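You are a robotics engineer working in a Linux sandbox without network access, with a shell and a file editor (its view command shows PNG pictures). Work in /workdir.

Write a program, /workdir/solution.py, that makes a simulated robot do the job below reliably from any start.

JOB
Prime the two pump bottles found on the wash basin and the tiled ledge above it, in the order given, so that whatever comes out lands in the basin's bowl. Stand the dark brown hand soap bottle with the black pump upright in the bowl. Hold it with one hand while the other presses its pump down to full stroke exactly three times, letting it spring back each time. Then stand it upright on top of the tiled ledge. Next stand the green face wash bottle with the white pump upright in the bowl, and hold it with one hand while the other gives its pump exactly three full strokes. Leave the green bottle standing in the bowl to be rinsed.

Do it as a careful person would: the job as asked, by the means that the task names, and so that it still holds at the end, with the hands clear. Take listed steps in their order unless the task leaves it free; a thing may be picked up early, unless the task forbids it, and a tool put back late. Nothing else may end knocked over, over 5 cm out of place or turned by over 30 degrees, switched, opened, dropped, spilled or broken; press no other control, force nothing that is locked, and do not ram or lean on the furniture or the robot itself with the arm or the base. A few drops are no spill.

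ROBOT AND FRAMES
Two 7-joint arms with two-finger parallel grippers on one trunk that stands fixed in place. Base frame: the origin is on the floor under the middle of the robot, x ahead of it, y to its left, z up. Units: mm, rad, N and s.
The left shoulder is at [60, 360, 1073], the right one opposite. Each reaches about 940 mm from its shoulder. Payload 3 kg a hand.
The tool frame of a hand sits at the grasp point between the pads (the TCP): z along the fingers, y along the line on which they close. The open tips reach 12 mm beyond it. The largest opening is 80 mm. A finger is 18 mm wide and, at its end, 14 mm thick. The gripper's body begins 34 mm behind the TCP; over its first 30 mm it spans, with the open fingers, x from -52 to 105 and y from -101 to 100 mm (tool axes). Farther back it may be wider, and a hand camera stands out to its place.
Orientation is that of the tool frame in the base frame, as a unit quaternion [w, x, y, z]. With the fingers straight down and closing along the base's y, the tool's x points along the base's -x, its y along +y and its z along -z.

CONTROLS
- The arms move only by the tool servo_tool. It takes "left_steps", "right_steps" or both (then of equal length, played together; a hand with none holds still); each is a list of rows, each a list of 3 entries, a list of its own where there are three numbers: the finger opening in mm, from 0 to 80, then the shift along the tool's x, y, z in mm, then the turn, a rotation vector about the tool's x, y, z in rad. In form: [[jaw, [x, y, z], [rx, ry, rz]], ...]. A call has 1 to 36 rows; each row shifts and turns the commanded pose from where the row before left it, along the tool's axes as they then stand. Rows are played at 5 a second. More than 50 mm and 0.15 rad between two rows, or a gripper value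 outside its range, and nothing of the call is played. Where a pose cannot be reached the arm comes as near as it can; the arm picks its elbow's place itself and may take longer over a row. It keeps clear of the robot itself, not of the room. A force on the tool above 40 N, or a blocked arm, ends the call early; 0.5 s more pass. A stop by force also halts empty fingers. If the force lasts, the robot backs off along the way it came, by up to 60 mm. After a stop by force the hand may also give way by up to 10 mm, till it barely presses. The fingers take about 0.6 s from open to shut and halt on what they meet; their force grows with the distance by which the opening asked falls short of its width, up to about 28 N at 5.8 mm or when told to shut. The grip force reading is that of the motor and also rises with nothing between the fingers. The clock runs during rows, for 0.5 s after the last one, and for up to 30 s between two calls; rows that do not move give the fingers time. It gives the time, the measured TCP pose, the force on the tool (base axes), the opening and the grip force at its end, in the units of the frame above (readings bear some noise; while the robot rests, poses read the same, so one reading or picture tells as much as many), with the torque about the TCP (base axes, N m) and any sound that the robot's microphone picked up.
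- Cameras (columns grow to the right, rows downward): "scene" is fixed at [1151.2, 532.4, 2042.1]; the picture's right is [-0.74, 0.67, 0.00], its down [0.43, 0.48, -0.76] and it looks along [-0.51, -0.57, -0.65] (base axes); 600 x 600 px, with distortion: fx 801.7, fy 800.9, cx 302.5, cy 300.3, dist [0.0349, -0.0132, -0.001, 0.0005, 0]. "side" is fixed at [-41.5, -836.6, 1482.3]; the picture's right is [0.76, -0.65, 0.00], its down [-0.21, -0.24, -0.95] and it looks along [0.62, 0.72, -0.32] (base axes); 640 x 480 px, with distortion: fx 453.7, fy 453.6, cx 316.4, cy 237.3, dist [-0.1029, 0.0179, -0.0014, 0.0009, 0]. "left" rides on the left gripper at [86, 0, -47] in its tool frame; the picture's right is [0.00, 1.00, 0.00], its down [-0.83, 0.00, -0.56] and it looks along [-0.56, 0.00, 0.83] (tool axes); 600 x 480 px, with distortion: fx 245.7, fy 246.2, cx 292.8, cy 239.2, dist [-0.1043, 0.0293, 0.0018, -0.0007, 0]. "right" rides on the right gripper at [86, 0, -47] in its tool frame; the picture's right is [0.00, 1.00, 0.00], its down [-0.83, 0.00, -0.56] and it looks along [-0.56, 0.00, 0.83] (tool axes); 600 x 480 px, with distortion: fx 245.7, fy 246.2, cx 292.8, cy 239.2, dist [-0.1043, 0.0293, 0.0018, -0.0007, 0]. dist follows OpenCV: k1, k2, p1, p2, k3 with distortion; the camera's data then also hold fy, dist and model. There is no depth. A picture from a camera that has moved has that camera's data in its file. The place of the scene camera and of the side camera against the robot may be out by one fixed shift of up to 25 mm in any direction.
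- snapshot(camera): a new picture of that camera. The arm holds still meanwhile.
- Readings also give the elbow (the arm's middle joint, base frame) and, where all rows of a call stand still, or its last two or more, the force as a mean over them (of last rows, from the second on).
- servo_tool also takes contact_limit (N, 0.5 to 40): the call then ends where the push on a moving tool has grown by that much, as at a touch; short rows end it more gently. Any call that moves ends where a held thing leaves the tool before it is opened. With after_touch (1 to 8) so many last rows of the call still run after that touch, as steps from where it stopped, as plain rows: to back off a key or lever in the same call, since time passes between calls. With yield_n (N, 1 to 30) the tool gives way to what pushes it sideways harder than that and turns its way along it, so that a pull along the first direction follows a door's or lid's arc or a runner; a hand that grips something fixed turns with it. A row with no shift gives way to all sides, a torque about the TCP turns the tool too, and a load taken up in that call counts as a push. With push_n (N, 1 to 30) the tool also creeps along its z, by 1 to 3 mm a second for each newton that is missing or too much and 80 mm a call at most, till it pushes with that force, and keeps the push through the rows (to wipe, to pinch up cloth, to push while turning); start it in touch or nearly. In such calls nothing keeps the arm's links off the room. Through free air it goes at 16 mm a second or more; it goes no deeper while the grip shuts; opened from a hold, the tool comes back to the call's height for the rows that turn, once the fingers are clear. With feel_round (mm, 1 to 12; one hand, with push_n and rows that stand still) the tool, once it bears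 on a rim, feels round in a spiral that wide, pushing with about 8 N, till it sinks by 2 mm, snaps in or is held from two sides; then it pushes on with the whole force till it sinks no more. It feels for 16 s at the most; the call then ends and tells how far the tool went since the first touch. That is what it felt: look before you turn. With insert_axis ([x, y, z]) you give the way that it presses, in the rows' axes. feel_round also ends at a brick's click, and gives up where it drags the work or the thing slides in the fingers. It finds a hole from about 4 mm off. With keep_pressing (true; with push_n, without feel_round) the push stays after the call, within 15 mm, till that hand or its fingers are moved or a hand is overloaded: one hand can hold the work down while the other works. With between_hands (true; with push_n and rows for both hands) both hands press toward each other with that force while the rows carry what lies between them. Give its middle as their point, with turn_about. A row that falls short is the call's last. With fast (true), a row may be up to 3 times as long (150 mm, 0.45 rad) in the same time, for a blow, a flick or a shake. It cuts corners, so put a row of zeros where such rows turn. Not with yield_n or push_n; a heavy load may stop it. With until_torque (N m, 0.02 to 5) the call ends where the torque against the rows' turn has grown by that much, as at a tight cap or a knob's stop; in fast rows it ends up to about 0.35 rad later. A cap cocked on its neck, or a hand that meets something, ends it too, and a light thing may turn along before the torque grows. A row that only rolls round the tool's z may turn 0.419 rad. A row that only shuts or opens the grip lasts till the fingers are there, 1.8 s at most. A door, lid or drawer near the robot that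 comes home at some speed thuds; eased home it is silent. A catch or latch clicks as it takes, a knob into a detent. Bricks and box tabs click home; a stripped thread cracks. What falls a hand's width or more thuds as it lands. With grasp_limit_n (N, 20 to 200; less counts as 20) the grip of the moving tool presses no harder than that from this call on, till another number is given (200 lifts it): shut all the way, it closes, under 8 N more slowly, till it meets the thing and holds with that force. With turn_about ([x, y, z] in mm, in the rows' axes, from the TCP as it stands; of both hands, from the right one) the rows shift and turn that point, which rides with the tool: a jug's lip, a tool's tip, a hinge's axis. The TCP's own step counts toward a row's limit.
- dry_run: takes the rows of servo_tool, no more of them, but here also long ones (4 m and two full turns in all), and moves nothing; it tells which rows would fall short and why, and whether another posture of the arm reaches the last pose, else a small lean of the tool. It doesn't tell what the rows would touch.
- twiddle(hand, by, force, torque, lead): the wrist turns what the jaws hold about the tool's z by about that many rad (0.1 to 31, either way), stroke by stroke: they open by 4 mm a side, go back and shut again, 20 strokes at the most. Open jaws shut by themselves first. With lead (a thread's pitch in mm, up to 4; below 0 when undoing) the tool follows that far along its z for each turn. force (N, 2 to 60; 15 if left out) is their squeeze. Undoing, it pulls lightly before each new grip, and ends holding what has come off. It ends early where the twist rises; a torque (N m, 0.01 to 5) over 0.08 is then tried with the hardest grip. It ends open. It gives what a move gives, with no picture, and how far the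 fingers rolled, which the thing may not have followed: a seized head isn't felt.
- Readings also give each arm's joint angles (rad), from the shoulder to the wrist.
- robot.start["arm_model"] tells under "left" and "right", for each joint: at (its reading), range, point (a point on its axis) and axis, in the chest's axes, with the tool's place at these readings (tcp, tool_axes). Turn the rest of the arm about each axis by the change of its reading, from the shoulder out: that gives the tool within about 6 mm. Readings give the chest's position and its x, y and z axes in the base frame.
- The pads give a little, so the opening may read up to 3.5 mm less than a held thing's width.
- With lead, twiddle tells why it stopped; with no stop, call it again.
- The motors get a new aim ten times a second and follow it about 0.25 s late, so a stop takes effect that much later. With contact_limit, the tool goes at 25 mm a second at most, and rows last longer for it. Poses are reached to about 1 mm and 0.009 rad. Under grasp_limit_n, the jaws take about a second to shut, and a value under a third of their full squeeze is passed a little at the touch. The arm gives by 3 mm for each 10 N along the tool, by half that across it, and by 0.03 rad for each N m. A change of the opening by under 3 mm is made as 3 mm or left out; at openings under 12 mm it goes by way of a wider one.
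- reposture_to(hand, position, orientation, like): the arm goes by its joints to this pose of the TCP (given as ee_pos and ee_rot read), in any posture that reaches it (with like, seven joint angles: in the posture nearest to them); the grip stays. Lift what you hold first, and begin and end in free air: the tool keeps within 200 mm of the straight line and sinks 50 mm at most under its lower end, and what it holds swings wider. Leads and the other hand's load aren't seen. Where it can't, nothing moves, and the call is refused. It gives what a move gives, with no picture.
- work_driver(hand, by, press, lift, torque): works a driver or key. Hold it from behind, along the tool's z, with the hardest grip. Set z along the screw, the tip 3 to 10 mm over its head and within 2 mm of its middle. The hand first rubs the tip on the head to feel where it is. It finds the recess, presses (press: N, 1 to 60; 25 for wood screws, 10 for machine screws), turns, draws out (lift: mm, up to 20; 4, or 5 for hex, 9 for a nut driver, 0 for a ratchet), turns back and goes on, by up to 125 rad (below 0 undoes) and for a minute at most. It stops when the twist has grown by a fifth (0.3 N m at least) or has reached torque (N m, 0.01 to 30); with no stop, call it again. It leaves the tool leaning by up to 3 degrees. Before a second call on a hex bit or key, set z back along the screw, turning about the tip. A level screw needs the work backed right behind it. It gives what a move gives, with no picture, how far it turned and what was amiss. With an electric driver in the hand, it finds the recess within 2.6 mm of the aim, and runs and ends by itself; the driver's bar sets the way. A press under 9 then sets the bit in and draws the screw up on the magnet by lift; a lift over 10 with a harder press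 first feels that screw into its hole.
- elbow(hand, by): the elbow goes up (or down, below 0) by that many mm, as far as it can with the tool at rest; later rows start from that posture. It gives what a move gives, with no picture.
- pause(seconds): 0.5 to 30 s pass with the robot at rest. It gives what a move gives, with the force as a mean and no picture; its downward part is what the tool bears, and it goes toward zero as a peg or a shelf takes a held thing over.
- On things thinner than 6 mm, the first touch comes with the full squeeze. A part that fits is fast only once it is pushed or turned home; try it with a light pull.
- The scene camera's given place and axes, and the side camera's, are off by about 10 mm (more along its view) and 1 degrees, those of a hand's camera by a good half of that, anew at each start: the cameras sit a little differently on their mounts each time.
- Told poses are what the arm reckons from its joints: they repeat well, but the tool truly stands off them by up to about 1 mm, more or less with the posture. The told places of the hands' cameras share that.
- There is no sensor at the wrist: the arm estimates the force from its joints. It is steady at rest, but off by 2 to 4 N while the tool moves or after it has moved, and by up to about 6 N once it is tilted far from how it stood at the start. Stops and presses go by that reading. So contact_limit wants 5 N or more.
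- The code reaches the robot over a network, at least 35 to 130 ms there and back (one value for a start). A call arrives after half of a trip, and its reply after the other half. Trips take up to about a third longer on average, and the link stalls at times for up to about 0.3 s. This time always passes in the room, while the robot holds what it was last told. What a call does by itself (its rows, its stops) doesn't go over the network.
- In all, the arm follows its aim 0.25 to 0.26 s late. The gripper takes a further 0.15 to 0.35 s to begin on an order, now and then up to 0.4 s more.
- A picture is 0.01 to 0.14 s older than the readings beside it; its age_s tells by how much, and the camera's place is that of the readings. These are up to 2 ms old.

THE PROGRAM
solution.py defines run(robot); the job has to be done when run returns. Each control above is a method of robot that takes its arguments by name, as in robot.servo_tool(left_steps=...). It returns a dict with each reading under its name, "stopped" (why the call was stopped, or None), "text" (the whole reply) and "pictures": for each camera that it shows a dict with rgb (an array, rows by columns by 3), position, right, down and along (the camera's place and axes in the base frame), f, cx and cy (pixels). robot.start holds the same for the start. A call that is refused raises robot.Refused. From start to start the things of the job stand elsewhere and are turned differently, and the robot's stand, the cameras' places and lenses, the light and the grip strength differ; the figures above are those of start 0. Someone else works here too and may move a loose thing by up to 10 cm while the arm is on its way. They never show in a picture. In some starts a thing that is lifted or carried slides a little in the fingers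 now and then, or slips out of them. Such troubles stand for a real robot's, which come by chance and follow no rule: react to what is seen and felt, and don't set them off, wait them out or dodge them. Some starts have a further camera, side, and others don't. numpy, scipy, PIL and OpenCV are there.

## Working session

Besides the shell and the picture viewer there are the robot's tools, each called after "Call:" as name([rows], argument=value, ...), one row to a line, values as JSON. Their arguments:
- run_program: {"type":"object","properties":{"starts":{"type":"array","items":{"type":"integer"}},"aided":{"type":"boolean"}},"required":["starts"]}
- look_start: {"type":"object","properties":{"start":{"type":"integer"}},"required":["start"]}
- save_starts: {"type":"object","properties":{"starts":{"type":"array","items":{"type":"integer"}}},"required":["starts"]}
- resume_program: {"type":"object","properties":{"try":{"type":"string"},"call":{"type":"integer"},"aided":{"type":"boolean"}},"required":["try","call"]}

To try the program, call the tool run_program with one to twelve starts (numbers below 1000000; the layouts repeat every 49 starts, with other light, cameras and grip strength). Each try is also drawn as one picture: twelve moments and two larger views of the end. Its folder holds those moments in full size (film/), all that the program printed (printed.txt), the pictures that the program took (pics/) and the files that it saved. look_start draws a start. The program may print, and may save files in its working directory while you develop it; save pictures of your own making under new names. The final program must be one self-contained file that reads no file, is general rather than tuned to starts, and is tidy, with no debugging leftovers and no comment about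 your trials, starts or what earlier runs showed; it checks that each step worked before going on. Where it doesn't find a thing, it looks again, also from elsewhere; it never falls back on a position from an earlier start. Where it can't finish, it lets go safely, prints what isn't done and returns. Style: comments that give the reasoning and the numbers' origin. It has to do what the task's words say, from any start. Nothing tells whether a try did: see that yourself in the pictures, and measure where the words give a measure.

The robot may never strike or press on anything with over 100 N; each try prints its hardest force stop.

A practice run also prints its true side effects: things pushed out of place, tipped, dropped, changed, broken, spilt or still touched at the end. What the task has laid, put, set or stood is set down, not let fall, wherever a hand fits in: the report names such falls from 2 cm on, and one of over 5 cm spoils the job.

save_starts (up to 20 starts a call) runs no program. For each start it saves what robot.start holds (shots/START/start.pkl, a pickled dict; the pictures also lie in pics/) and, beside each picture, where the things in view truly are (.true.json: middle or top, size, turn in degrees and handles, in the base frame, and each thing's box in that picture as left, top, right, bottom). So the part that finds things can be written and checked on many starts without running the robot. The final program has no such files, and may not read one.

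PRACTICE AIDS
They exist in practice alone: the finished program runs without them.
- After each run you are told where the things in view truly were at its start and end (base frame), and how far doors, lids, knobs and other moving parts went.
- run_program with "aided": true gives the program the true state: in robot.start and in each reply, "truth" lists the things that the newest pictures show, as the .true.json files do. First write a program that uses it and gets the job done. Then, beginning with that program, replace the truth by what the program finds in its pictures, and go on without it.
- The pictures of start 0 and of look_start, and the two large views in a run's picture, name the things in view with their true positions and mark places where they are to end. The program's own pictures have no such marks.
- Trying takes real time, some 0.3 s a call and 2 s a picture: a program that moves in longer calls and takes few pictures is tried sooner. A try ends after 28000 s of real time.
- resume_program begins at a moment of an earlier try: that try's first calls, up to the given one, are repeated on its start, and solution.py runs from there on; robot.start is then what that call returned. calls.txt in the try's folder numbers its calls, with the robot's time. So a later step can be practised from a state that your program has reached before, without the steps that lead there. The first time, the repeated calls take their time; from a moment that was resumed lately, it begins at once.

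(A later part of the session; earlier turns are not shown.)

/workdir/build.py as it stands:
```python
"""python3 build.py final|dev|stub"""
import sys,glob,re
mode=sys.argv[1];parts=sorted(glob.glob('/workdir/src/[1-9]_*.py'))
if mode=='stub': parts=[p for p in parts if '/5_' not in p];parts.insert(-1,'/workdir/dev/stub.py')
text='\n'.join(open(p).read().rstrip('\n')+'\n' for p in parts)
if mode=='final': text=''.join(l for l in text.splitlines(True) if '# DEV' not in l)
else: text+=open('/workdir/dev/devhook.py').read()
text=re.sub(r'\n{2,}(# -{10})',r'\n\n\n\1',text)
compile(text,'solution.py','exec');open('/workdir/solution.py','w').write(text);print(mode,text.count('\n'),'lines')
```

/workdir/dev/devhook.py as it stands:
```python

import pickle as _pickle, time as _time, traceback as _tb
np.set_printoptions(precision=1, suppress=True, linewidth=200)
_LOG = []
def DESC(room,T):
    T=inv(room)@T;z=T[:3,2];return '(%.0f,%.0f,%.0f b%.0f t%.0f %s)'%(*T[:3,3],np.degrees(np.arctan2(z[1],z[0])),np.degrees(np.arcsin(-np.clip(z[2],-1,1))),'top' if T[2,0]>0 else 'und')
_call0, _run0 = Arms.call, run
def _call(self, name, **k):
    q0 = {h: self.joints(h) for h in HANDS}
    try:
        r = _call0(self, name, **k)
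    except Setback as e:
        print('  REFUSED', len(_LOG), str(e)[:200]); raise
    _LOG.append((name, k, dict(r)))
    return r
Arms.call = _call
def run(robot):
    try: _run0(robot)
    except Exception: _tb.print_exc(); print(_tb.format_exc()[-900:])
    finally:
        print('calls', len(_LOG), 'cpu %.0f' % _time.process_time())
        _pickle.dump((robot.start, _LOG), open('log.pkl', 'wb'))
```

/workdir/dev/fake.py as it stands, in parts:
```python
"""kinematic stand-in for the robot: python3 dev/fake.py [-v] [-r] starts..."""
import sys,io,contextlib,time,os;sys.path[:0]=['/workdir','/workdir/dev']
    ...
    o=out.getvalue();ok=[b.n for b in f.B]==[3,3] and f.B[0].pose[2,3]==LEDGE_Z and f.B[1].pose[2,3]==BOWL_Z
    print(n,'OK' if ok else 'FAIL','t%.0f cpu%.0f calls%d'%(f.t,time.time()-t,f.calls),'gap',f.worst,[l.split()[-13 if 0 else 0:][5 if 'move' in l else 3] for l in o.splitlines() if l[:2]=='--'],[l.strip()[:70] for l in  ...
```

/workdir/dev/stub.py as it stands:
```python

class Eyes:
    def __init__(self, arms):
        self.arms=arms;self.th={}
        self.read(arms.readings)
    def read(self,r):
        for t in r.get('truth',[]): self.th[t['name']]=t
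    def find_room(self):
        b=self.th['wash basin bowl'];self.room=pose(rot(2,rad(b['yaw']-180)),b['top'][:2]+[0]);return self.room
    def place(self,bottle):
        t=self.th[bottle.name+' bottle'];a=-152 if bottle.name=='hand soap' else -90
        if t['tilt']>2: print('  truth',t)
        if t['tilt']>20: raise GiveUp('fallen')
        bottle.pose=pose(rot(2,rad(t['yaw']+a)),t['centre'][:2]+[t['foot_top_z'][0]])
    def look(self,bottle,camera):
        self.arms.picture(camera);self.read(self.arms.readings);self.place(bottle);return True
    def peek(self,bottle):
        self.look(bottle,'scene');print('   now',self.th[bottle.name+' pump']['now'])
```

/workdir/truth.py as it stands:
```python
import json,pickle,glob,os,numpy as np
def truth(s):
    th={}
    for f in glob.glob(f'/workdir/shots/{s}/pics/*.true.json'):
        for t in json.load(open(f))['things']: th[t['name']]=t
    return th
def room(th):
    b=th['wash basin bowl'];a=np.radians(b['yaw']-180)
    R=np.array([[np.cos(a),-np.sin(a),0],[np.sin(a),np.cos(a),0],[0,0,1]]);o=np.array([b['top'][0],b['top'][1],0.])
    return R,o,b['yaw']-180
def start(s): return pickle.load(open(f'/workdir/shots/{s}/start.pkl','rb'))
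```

```bash
cd /workdir; python3 - <<'E'
t=open('dev/fake.py').read()
t=t.replace("[l.split()[-13 if 0 else 0:][5 if 'move' in l else 3] for l in o.splitlines() if l[:2]=='--']","' '.join(__import__('re').findall(r' m(-?\\d+) ',o)),'off',max(__import__('re').findall(r'off (\\S+)',o))")
open('dev/fake.py','w').write(t)
E
export OMP_NUM_THREADS=1; (nice python3 dev/fake.py $(seq 0 2 48) > view/f0.txt 2>&1 &) ; (nice python3 dev/fake.py $(seq 1 2 47) > view/f1.txt 2>&1 &); python3 build.py stub
```

```text
stub 1025 lines
```

Call:
run_program(starts=[25,26,3,4], aided=true)

```text
start 25: the program ran to its end; ended at 321 s after 114 calls; force stops 0; side effects: none; picture: runs/012_start25/film.png
truly, at the start (base frame, mm): hand soap bottle middle [539.0, -303.0, 949.0], turned 117.0 degrees; wash basin bowl top [400.0, -110.0, 766.0], turned 135.0 degrees; hand soap pump middle [544.0, -307.0, 1041.0], slid to -0.0 (shut 0.0, open 11.0); tiled ledge top [424.0, -636.0, 1195.0], turned 135.0 degrees; face wash bottle middle [551.0, -483.0, 1261.0], turned 39.0 degrees; face wash pump middle [554.0, -487.0, 1349.0], slid to -0.0 (shut 0.0, open 11.0)
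truly, at the end (base frame, mm): hand soap bottle middle [687.0, -311.0, 1264.0], turned 126.0 degrees; wash basin bowl top [400.0, -110.0, 766.0], turned 135.0 degrees; hand soap pump middle [692.0, -314.0, 1356.0], slid to -0.0 (shut 0.0, open 11.0); tiled ledge top [424.0, -636.0, 1195.0], turned 135.0 degrees; face wash bottle middle [351.0, -173.0, 833.0], turned -36.0 degrees; face wash pump middle [348.0, -177.0, 921.0], slid to -0.0 (shut 0.0, open 11.0); nose spray cap middle [518.0, -608.0, 1277.0], turned -170.0 degrees; nose spray bottle middle [518.0, -608.0, 1229.0], turned -170.0 degrees; hay fever tablet box middle [463.0, -699.0, 1283.0], turned -141.0 degrees; cotton pad box middle [449.0, -694.0, 1229.0], turned 133.0 degrees
truly, parts that move: hand soap pump slides from 0 (shut) to 11 (open) mm: -0 at the start, -0 to 11 on the way, -0 at the end; face wash pump slides from 0 (shut) to 11 (open) mm: -0 at the start, -0 to 11 on the way, -0 at the end; basin tap lever turns from 0 (shut) to 24 (open) degrees: -0 at the start, -0 to -0 on the way, -0 at the end; basin tap collar turns from -45 (shut) to 45 (open) degrees: 0 at the start, 0 to 0 on the way, 0 at the end
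  home left [ 0.  -0.1 -0.   1.6 -0.   1.7  0. ] True
  home right [ 0.3 -0.7  0.1  1.3  0.1  2.4  0.4] True
-- move hand soap left m71 (233,-40,1013 b50 t20 top) (9,77,900 b65 t20 top) 13.7
  stage left off 0.03 merit 39
  grip left 58.0 27.8 26.9 [0.0, 1.6, -0.9]
  lifted 27.8 [0.0, 1.6, -3.5]
  down stopped in row 15 (left hand): [ 0.5 -0.7  0.3] [-0.6, 2.6, -2.2] 27.6
  placed [ 0.5 -0.3 -0.5] -3
  home left [ 0.8  0.2  0.5  2.4 -1.3  1.4 -0.7] True
-- prime left m132 (9,78,899 b52 t10 top) (11,80,934 b172 t55 top) 68.8
  stage left off 0.05 merit 51
  grip left 58 28.4 26.8 [0.0, 2.7, -0.6]
  stage right off 0.00 merit 56
    push 17.9 2.8    push 29.1 2.7   now 11.0
    push 19.5 2.6    push 30.1 2.5   now 11.0
    push 16.7 2.7    push 28.4 2.6    push 31.0 2.6   now 11.0
  home right [ 0.3 -0.1  0.2  2.3  0.7  1.1  1.1] True
  home left [ 0.4  0.1  0.9  2.5 -1.7  1.4 -0.6] True
-- move hand soap right m122 (8,81,900 b-18 t30 top) (343,61,1328 b-20 t30 top) 138.4
  stage right off 0.01 merit 60
  grip right 58.0 28.6 26.7 [-1.1, 1.5, -0.6]
  lifted 28.6 [-1.1, 0.6, -5.3]
  down stopped in row 15 (right hand) [ 0.5  0.5 -0.8] [1.1, 1.0, -3.5] 28.6
  placed [0.3 0.7 0. ] -1
  home right [ 0.2  0.2  0.5  1.2 -1.2  1.9 -1.6] True
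-- move face wash right m119 (368,-157,1321 b4 t20 top) (9,-77,892 b-65 t20 top) 182.0
  stage right off 0.01 merit 60
  grip right 58.0 28.4 26.9 [-1.9, -0.6, -1.6]
  lifted 28.4 [-0.1, -0.7, -5.1]
  down stopped in row 13 (right hand) [ 0.2 -0.5  0.6] [0.7, 0.8, -2.9] 27.6
  placed [-0.8  0.1  0.5] -6
  home right [ 0.5  0.5  0.6  1.7 -0.4  2.3 -0. ] True
-- prime left m139 (9,-76,892 b-71 t10 und) (10,-79,928 b99 t90 top) 240.4
  stage left off 0.03 merit 52
  grip left 58 28.0 26.6 [-0.7, -0.5, 1.2]
  stage right off 0.01 merit 53
    push 17.0 1.8    push 24.0 -0.4    push 30.9 -0.5   now 11.0
    push 16.6 1.9    push 23.0 -0.4    push 29.4 -0.4   now 11.0
    push 16.3 1.9    push 21.7 -0.6    push 28.2 -0.6    push 33.5 -0.6   now 11.0
  home right [ 1.3 -0.8 -0.5  2.7 -0.4  1.3 -3. ] True
  home left [ 0.2  0.3  0.4  2.3  1.5  1.3 -2.6] True
calls 114 cpu 55

start 26: the program ran to its end; ended at 309 s after 127 calls; force stops 0; side effects: none; picture: runs/012_start26/film.png
truly, at the start (base frame, mm): hand soap bottle middle [685.0, 313.0, 949.0], turned 29.0 degrees; wash basin bowl top [460.0, 405.0, 766.0], turned -180.0 degrees; hand soap pump middle [682.0, 308.0, 1041.0], slid to -0.0 (shut 0.0, open 11.0); tiled ledge top [850.0, 50.0, 1195.0], turned -180.0 degrees; face wash bottle middle [781.0, 473.0, 1261.0], turned -65.0 degrees; face wash pump middle [776.0, 471.0, 1349.0], slid to -0.0 (shut 0.0, open 11.0); face wipe pack middle [802.0, -413.0, 1209.0]; hair paste cap middle [832.0, -315.0, 1270.0], turned -120.0 degrees; hair paste pot middle [832.0, -315.0, 1230.0], turned -120.0 degrees; body oil cap middle [828.0, -258.0, 1311.0], turned -120.0 degrees; body oil bottle middle [828.0, -258.0, 1248.0], turned -120.0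 degrees; deodorant cap middle [832.0, -198.0, 1306.0], turned -120.0 degrees; day tint tube middle [878.0, -332.0, 1253.0], turned -100.0 degrees; deodorant stick middle [832.0, -198.0, 1245.0], turned -120.0 degrees; perfume cap middle [874.0, -278.0, 1341.0], turned -120.0 degrees; perfume bottle middle [874.0, -278.0, 1261.0], turned -120.0 degrees
truly, at the end (base frame, mm): hand soap bottle middle [821.0, 145.0, 1264.0], turned 41.0 degrees; wash basin bowl top [460.0, 405.0, 766.0], turned -180.0 degrees; hand soap pump middle [819.0, 139.0, 1356.0], slid to -0.0 (shut 0.0, open 11.0); tiled ledge top [850.0, 50.0, 1195.0], turned -180.0 degrees; face wash bottle middle [422.0, 405.0, 833.0], turned -19.0 degrees; face wash pump middle [421.0, 400.0, 921.0], slid to -0.0 (shut 0.0, open 11.0)
truly, parts that move: hand soap pump slides from 0 (shut) to 11 (open) mm: -0 at the start, -0 to 11 on the way, -0 at the end; face wash pump slides from 0 (shut) to 11 (open) mm: -0 at the start, -0 to 11 on the way, -0 at the end; basin tap lever turns from 0 (shut) to 24 (open) degrees: -0 at the start, -0 to -0 on the way, -0 at the end; basin tap collar turns from -45 (shut) to 45 (open) degrees: 0 at the start, 0 to 0 on the way, 0 at the end
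  home left [ 0.  -0.5  0.1  1.3  0.1  2.4  0.2] True
  home right [ 0.1 -0.1 -0.   1.6 -0.   1.7  0. ] True
-- move hand soap left m91 (223,-90,1014 b-43 t40 top) (-31,-53,900 b-70 t40 top) 13.1
  stage left off 0.01 merit 54
  grip left 58.0 27.5 25.3 [0.9, 1.1, 2.3]
  lifted 27.5 [0.9, -0.9, -1.5]
  down stopped in row 14 (left hand): [ 0.7 -0.1  0.8] [1.6, 0.5, -1.1] 27.5
  placed [-1.4 -0.4 -0.5] -0
  home left [-0.8 -0.5  0.2  2.8  0.9  1.4  0.8] True
-- prime left m143 (-28,-51,899 b-100 t10 und) (-29,-52,934 b90 t72 und) 63.1
  stage left off 0.03 merit 52
  grip left 58 27.9 25.6 [2.5, -0.4, 3.8]
  stage right off 0.02 merit 60
    push 15.7 4.9    push 19.2 3.0    push 23.5 1.8    push 27.5 1.8    push 29.0 1.8    push 30.3 1.8   now 11.0
    push 12.9 3.7    push 19.2 1.9    push 23.5 1.8    push 28.3 1.8    push 29.6 1.8   now 11.0
    push 11.2 3.5    push 19.8 1.9    push 24.5 1.8    push 27.5 1.8    push 30.7 1.8   now 11.0
  home right [ 0.5  0.7  0.9  1.4 -0.4  1.  -0.2] True
  home left [ 1.  -0.7 -1.7  2.4  0.4  1.5 -2.2] True
-- move hand soap left m121 (-29,-50,899 b-99 t20 und) (359,-258,1328 b-60 t20 und) 136.2
  stage left off 0.01 merit 60
  grip left 58.0 28.1 25.0 [2.1, 0.2, 3.8]
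  lifted 28.1 [2.8, -0.5, -1.5]
  down stopped in row 15 (left hand): [ 0.6 -0.2 -0.5] [2.5, 0.9, 1.1] 28.1
  placed [-0.3  0.9  0. ] -1
  home left [ 0.3  0.2 -0.3  1.3  1.2  1.1 -1.3] True
-- move face wash left m106 (320,63,1277 b75 t30 top) (-37,-4,848 b120 t30 top) 183.3
  stage left off 0.05 merit 60
  grip left 80.0 62.6 24.8 [-3.0, -1.0, -1.2]
  lifted 62.6 [-4.2, -1.2, -3.4]
  down stopped in row 13 (left hand): [ 1.5 -0.2 -0.3] [-2.1, 1.7, -2.6] 62.6
  placed [-0.7  1.9  0.5] 1
  home left [-0.4  0.1  0.8  2.3 -0.6  1.8 -0.3] True
-- prime left m141 (-37,3,893 b-109 t20 und) (-38,-0,929 b71 t55 top) 238.2
  stage left off 0.00 merit 54
  grip left 58 28.8 25.2 [2.8, 2.6, 3.8]
  stage right off 0.01 merit 60
    push 9.4 4.0    push 14.8 0.6    push 22.1 0.4    push 26.3 0.4    push 29.2 0.3   now 11.0
    push 9.5 2.5    push 15.5 0.4    push 22.6 0.2    push 26.5 0.2    push 29.4 0.2   now 11.0
    push 7.9 1.8    push 16.4 0.4    push 21.6 0.3    push 27.5 0.2    push 28.1 0.2    push 29.9 0.2   now 11.0
  home right [ 0.6  0.8  0.7  1.5 -0.7  0.5 -2.8] True
  home left [ 1.  -1.  -1.6  2.3  0.   1.7 -2.1] True
calls 127 cpu 37

start 3: the program ran to its end; ended at 335 s after 124 calls; force stops 0; side effects: none; picture: runs/012_start3/film.png
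truly, at the start (base frame, mm): hand soap bottle middle [704.0, -28.0, 949.0], turned 19.0 degrees; wash basin bowl top [460.0, 105.0, 766.0], turned -180.0 degrees; hand soap pump middle [700.0, -33.0, 1041.0], slid to -0.0 (shut 0.0, open 11.0); tiled ledge top [850.0, -250.0, 1195.0], turned -180.0 degrees; face wash bottle middle [822.0, 277.0, 1261.0], turned -4.0 degrees; face wash pump middle [822.0, 272.0, 1349.0], slid to -0.0 (shut 0.0, open 11.0)
truly, at the end (base frame, mm): hand soap bottle middle [805.0, -175.0, 1264.0], turned 42.0 degrees; wash basin bowl top [460.0, 105.0, 766.0], turned -180.0 degrees; hand soap pump middle [803.0, -181.0, 1356.0], slid to -0.0 (shut 0.0, open 11.0); tiled ledge top [850.0, -250.0, 1195.0], turned -180.0 degrees; face wash bottle middle [472.0, 25.0, 833.0], turned 10.0 degrees; face wash pump middle [473.0, 20.0, 921.0], slid to -0.0 (shut 0.0, open 11.0)
truly, parts that move: hand soap pump slides from 0 (shut) to 11 (open) mm: -0 at the start, -0 to 11 on the way, -0 at the end; face wash pump slides from 0 (shut) to 11 (open) mm: -0 at the start, -0 to 11 on the way, -0 at the end; basin tap lever turns from 0 (shut) to 24 (open) degrees: -0 at the start, -0 to -0 on the way, -0 at the end; basin tap collar turns from -45 (shut) to 45 (open) degrees: 0 at the start, 0 to 0 on the way, 0 at the end; dental wall cabinet right door turns from 0 (shut) to 100 (open) degrees: 0 at the start, 0 to 0 on the way, 0 at the end
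  home left [ 0.5 -0.2  0.1  1.1  0.   2.3  0.7] True
  home right [ 0.7 -0.1  0.1  0.9  0.   2.3  0.8] True
-- move hand soap right m93 (242,-132,1014 b-33 t30 top) (7,-80,900 b-10 t30 top) 17.4
  stage right off 0.02 merit 55
  grip right 58.0 28.6 38.2 [-1.6, 0.3, 0.9]
  lifted 28.6 [1.0, 0.8, -3.4]
  down stopped in row 15 (right hand) [0.4 0.4 0. ] [0.4, -1.0, -2.0] 28.6
  placed [-0.9 -0.3 -0.5] -0
  home right [ 0.7 -0.1  0.6  2.4 -1.2  1.1 -0.9] True
-- prime left m141 (10,-76,899 b-90 t10 und) (10,-77,934 b100 t72 und) 76.3
  stage left off 0.03 merit 47
  grip left 58 28.3 38.2 [-1.3, 1.1, 2.5]
  stage right off 0.01 merit 60
    push 13.4 3.3    push 24.7 2.4    push 29.0 2.4    push 30.7 2.3   now 11.0
    push 14.0 2.9    push 24.6 2.4    push 29.0 2.4    push 31.1 2.1   now 11.0
    push 16.3 2.4    push 27.2 2.3    push 29.0 2.2    push 31.0 2.2   now 11.0
  home right [ 0.5 -0.2  0.3  2.3  0.4  0.8 -1.2] True
  home left [ 0.7  0.  -0.5  2.7  1.7  1.4 -2.7] True
-- move hand soap right m122 (8,-78,900 b-30 t30 top) (343,-279,1328 b-30 t30 top) 144.0
  stage right off 0.01 merit 60
  grip right 58.0 27.5 38.2 [-0.7, -0.2, 0.7]
  lifted 27.5 [-0.6, 0.0, -2.8]
  down stopped in row 15 (right hand) [-0.  -0.4 -0.5] [-1.2, 0.6, -1.2] 27.5
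  placed [0. 0. 0.] -0
  home right [ 0.3  0.3  0.3  1.2 -1.   1.3 -2. ] True
-- move face wash left m114 (359,172,1321 b-4 t30 top) (7,-80,892 b10 t30 top) 188.8
  stage left off 0.01 merit 60
  grip left 58.0 27.3 38.0 [1.7, 4.1, 6.1]
  lifted 27.3 [-1.0, 3.0, -2.2]
  down stopped in row 14 (left hand): [0.8 0.3 1.6] [0.0, 2.5, -2.5] 27.3
  placed [0.2 1.  0.5] 0
  home left [ 1.5 -0.1 -0.3  2.5 -1.3  1.1 -0.8] True
-- prime left m143 (11,-77,892 b-90 t10 und) (11,-78,929 b100 t72 und) 257.8
  stage left off 0.01 merit 50
  grip left 58 28.1 38.0 [-2.1, 1.2, 3.0]
  stage right off 0.04 merit 60
    push 17.0 2.9    push 21.4 0.4    push 27.6 0.2    push 32.5 0.2   now 11.0
    push 16.3 3.8    push 20.1 1.1    push 26.1 0.1    push 30.2 0.1   now 11.0
    push 18.8 3.2    push 23.3 0.9    push 28.2 0.3    push 30.4 0.3   now 11.0
  home right [ 0.3 -0.1  0.5  2.4  0.5  0.8 -1.3] True
  home left [ 0.1 -0.   0.   2.6  1.6  1.4 -2.6] True
calls 124 cpu 55

start 4: the program ran to its end; ended at 482 s after 187 calls; force stops 0; side effects: none; picture: runs/012_start4/film.png
truly, at the start (base frame, mm): hand soap bottle middle [606.0, 64.0, 949.0], turned -43.0 degrees; wash basin bowl top [360.0, 255.0, 766.0], turned -180.0 degrees; hand soap pump middle [600.0, 66.0, 1041.0], slid to -0.0 (shut 0.0, open 11.0); tiled ledge top [750.0, -100.0, 1195.0], turned -180.0 degrees; face wash bottle middle [723.0, 93.0, 1261.0], turned 53.0 degrees; face wash pump middle [727.0, 90.0, 1349.0], slid to -0.0 (shut 0.0, open 11.0)
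truly, at the end (base frame, mm): hand soap bottle middle [317.0, 259.0, 836.0], turned -1.0 degrees; wash basin bowl top [360.0, 255.0, 766.0], turned -180.0 degrees; hand soap pump middle [311.0, 256.0, 928.0], slid to -0.0 (shut 0.0, open 11.0); tiled ledge top [750.0, -100.0, 1195.0], turned -180.0 degrees; face wash bottle middle [723.0, 93.0, 1261.0], turned 53.0 degrees; face wash pump middle [727.0, 90.0, 1349.0], slid to -0.0 (shut 0.0, open 11.0); basin tap lever middle [580.0, 267.0, 1009.0], turned to -0.0 degrees (shut 0.0, open 24.0); basin tap collar middle [598.0, 267.0, 989.0], turned to 0.0 degrees (shut -45.0, open 45.0); basin plug middle [600.0, 500.0, 893.0], turned -180.0 degrees
truly, parts that move: hand soap pump slides from 0 (shut) to 11 (open) mm: -0 at the start, -0 to 11 on the way, -0 at the end; face wash pump slides from 0 (shut) to 11 (open) mm: -0 at the start, -0 to -0 on the way, -0 at the end; basin tap lever turns from 0 (shut) to 24 (open) degrees: -0 at the start, -0 to -0 on the way, -0 at the end; basin tap collar turns from -45 (shut) to 45 (open) degrees: 0 at the start, 0 to 0 on the way, 0 at the end; full flush key slides from 0 (shut) to 5 (open) mm: -0 at the start, -0 to -0 on the way, -0 at the end
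9 (-41,4,899 b-120 t20 und) (-42,2,934 b60 t55 und) 165.1
  stage left off 0.02 merit 54
  grip left 58 28.5 35.1 [3.6, 0.5, -1.2]
  stage right off 0.02 merit 60
    push 18.5 4.1    push 27.1 4.0    push 31.1 3.9   now 11.0
  home right [-0.   0.3  1.3  2.1 -0.8  0.5  0.8] True
Trying again: the pump wasn't felt to reach its stop
  home left [ 0.6 -0.4 -1.   2.6  0.4  1.7 -2.5] True
-- prime left m137 (-41,5,899 b-111 t20 und) (-42,2,934 b59 t55 top) 218.3
  stage left off 0.01 merit 55
  grip left 58 27.8 35.2 [1.1, 1.4, -1.9]
  stage right off 0.01 merit 60
    push 16.7 3.9    push 24.4 3.8    push 31.6 3.8   now 11.0
  home right [ 0.3  0.4  1.   2.  -1.   0.4 -2.2] True
Trying again: the pump wasn't felt to reach its stop
  home left [ 0.3 -0.4 -0.8  2.7  0.5  1.7 -2.5] True
-- prime left m139 (-41,4,899 b-121 t20 und) (-41,4,934 b59 t72 top) 272.1
  stage left off 0.01 merit 54
  grip left 58 28.5 34.6 [2.2, 2.0, 0.6]
  stage right off 0.01 merit 60
    push 15.1 4.4    push 21.1 2.8    push 28.3 2.7    push 30.1 3.0   now 11.0
  home right [ 0.6  0.2  0.6  2.1 -0.3  0.6 -2.8] True
Trying again: the pump wasn't felt to reach its stop
  home left [ 0.5 -0.2 -0.9  2.6  0.6  1.7 -2.6] True
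-- prime left m138 (-42,5,899 b-122 t20 und) (-43,3,934 b58 t55 top) 326.0
  stage left off 0.03 merit 54
  grip left 58 28.5 35.5 [2.7, 0.5, -1.5]
  stage right off 0.01 merit 60
    push 15.1 4.7    push 23.2 3.3    push 28.6 3.2    push 30.5 3.2   now 11.0
  home right [ 0.6 -0.   0.6  2.2 -0.4  0.4 -2.6] True
Trying again: the pump wasn't felt to reach its stop
  home left [ 0.6 -0.3 -1.   2.6  0.5  1.7 -2.5] True
-- prime left m139 (-42,6,899 b-122 t20 und) (-43,4,934 b58 t55 top) 379.5
  stage left off 0.01 merit 54
  grip left 58 28.5 35.1 [1.2, 1.4, 0.1]
  stage right off 0.03 merit 60
    push 16.2 4.6    push 25.0 3.6    push 28.7 3.5    push 30.8 3.5   now 11.0
  home right [ 0.5  0.2  0.7  2.1 -0.8  0.3 -2.2] True
Trying again: the pump wasn't felt to reach its stop
  home left [ 0.7 -0.4 -1.1  2.6  0.5  1.6 -2.5] True
-- prime left m135 (-42,7,899 b-112 t20 und) (-43,4,934 b58 t55 top) 435.7
  stage left off 0.02 merit 53
  grip left 58 27.8 35.3 [2.0, 0.6, -1.3]
  stage right off 0.01 merit 60
    push 15.1 3.9    push 24.6 3.2    push 27.4 3.2    push 30.0 3.2   now 11.0
  home right [ 0.9  0.2  0.4  2.1 -0.6  0.3 -2.3] True
Trying again: the pump wasn't felt to reach its stop
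Not finished: too many setbacks with the hand soap bottle
calls 187 cpu 55
```

```bash
cd /workdir; sort -n view/f0.txt view/f1.txt
```

```text
0 OK t267 cpu57 calls95 gap (11.0, 66) 119 142 122 109 130 off 0.21 []
1 FAIL t158 cpu220 calls54 gap (9.0, 44) 114 139 119 off 0.09 ['SPARE', 'Trying again: no way was found to take the face wash bottle', 'SPARE', 'Trying again: no way was found to take the face wash bottle', 'SPARE', 'Trying again: no way was found to take the face wash bottle', 'SPARE', 'Trying again: no way was found to take the face wash bottle', 'SPARE', 'Trying again: no way was found to take the face wash bottle', 'SPARE', 'Trying again: no way was found to take the face wash bottle', 'SPARE', 'Trying again: no way was found to take the face wash bottle', 'SPARE', 'Trying again: no way was found to take the face wash bottle', 'SPARE', 'Trying again: no way was found to take the face wash bottle', 'Not finished: too many setbacks with the face wash bottle']
2 OK t284 cpu87 calls98 gap (10.1, 23) 108 137 138 119 117 138 off 0.28 ['Trying again: the right arm took up another posture than planned']
3 OK t302 cpu65 calls99 gap (3.7, 7) 95 142 122 111 143 144 142 off 0.50 ['Trying again: the left arm took up another posture than planned', 'Trying again: the left arm took up another posture than planned']
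4 OK t331 cpu66 calls114 gap (5.8, 61) 70 112 140 117 109 138 off 0.23 ['SPARE']
5 OK t401 cpu116 calls140 gap (3.8, 7) 44 77 87 107 135 121 117 132 off 0.13 ['SPARE', 'SPARE', 'SPARE']
6 OK t270 cpu48 calls92 gap (6.3, 57) 119 142 122 80 136 off 0.15 []
7 OK t265 cpu47 calls93 gap (6.1, 7) 111 139 109 93 141 off 0.18 []
8 OK t308 cpu76 calls106 gap (4.6, 80) 112 111 141 144 119 113 141 off 0.38 ['Trying again: the right arm took up another posture than planned', 'Trying again: the right arm took up another posture than planned']
9 OK t292 cpu70 calls102 gap (4.4, 6) 103 139 137 106 101 130 off 0.66 ['Trying again: the right arm took up another posture than planned']
10 OK t256 cpu52 calls90 gap (6.4, 6) 110 142 122 101 136 off 0.19 []
11 OK t296 cpu67 calls98 gap (4.3, 7) 108 141 114 120 120 141 off 0.31 ['Trying again: the left arm took up another posture than planned']
12 OK t260 cpu52 calls91 gap (9.3, 56) 111 142 123 115 136 off 0.23 []
13 OK t312 cpu75 calls105 gap (3.1, 6) 72 118 143 111 90 141 off 0.16 ['SPARE']
14 OK t274 cpu83 calls93 gap (8.2, 59) 117 144 121 107 137 off 0.15 []
15 OK t268 cpu45 calls94 gap (5.9, 59) 113 144 122 104 147 off 0.12 []
16 OK t262 cpu45 calls92 gap (6.3, 7) 88 131 119 115 135 off 0.18 []
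17 OK t250 cpu41 calls92 gap (7.6, 57) 115 135 120 117 135 off 0.12 []
18 OK t295 cpu59 calls99 gap (5.7, 7) 92 147 120 117 117 136 off 0.32 ['Trying again: the left arm took up another posture than planned']
19 OK t285 cpu73 calls91 gap (-37.3, 67) 97 142 123 116 117 140 off 0.29 ['Trying again: the left arm took up another posture than planned']
20 OK t251 cpu49 calls90 gap (6.7, 70) 111 134 122 107 133 off 0.07 []
21 OK t260 cpu56 calls90 gap (5.0, 58) 110 142 122 103 141 off 0.19 []
22 OK t276 cpu53 calls95 gap (5.9, 8) 117 147 121 102 141 off 0.17 []
23 OK t253 cpu54 calls91 gap (3.5, 7) 94 138 122 86 137 off 0.03 []
24 OK t265 cpu43 calls94 gap (7.2, 93) 116 137 120 112 133 off 0.10 []
25 OK t258 cpu52 calls90 gap (3.2, 6) 70 133 122 118 140 off 0.16 []
26 OK t266 cpu38 calls95 gap (6.2, 58) 91 143 120 104 146 off 0.21 []
27 OK t276 cpu55 calls92 gap (9.2, 91) 120 140 122 111 137 off 0.17 []
28 FAIL t90 cpu30 calls29 gap (4.4, 7) 66 97 off 0.10 ['SPARE', 'Not finished: the left arm finds no way back']
29 OK t259 cpu44 calls92 gap (8.4, 43) 113 140 122 116 139 off 0.12 []
30 OK t285 cpu57 calls105 gap (6.1, 56) 52 109 132 117 111 134 off 0.11 ['SPARE']
31 OK t266 cpu49 calls91 gap (9.2, 71) 117 141 121 113 135 off 0.15 []
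32 OK t297 cpu67 calls103 gap (3.2, 6) 93 121 141 121 117 141 off 0.13 ['SPARE']
33 OK t263 cpu46 calls93 gap (7.9, 57) 112 135 119 100 130 off 0.18 []
34 OK t267 cpu52 calls91 gap (9.4, 72) 115 138 120 117 139 off 0.11 ['JOINT END [[-1.1  1.2  2.9  1.8 -0.4  2.5  0.8]]', 'Trying again: the left hand stayed 18 mm short: joint end', 'JOINT END [[-0.7  0.3  1.5  1.9 -0.3  3.1  0.4]]', 'Trying again: the left hand stayed 178 mm short: joint end']
35 OK t289 cpu58 calls99 gap (8.3, 63) 109 144 123 112 141 off 0.06 []
36 OK t255 cpu42 calls92 gap (7.0, 71) 116 136 119 111 132 off 0.24 []
38 OK t296 cpu94 calls97 gap (8.2, 96) 120 120 119 145 123 101 143 off 0.33 ['Trying again: the left arm took up another posture than planned', 'Trying again: the left arm took up another posture than planned']
40 OK t279 cpu59 calls92 gap (9.5, 71) 119 141 122 120 139 138 off 0.27 ['Trying again: the right arm took up another posture than planned']
```

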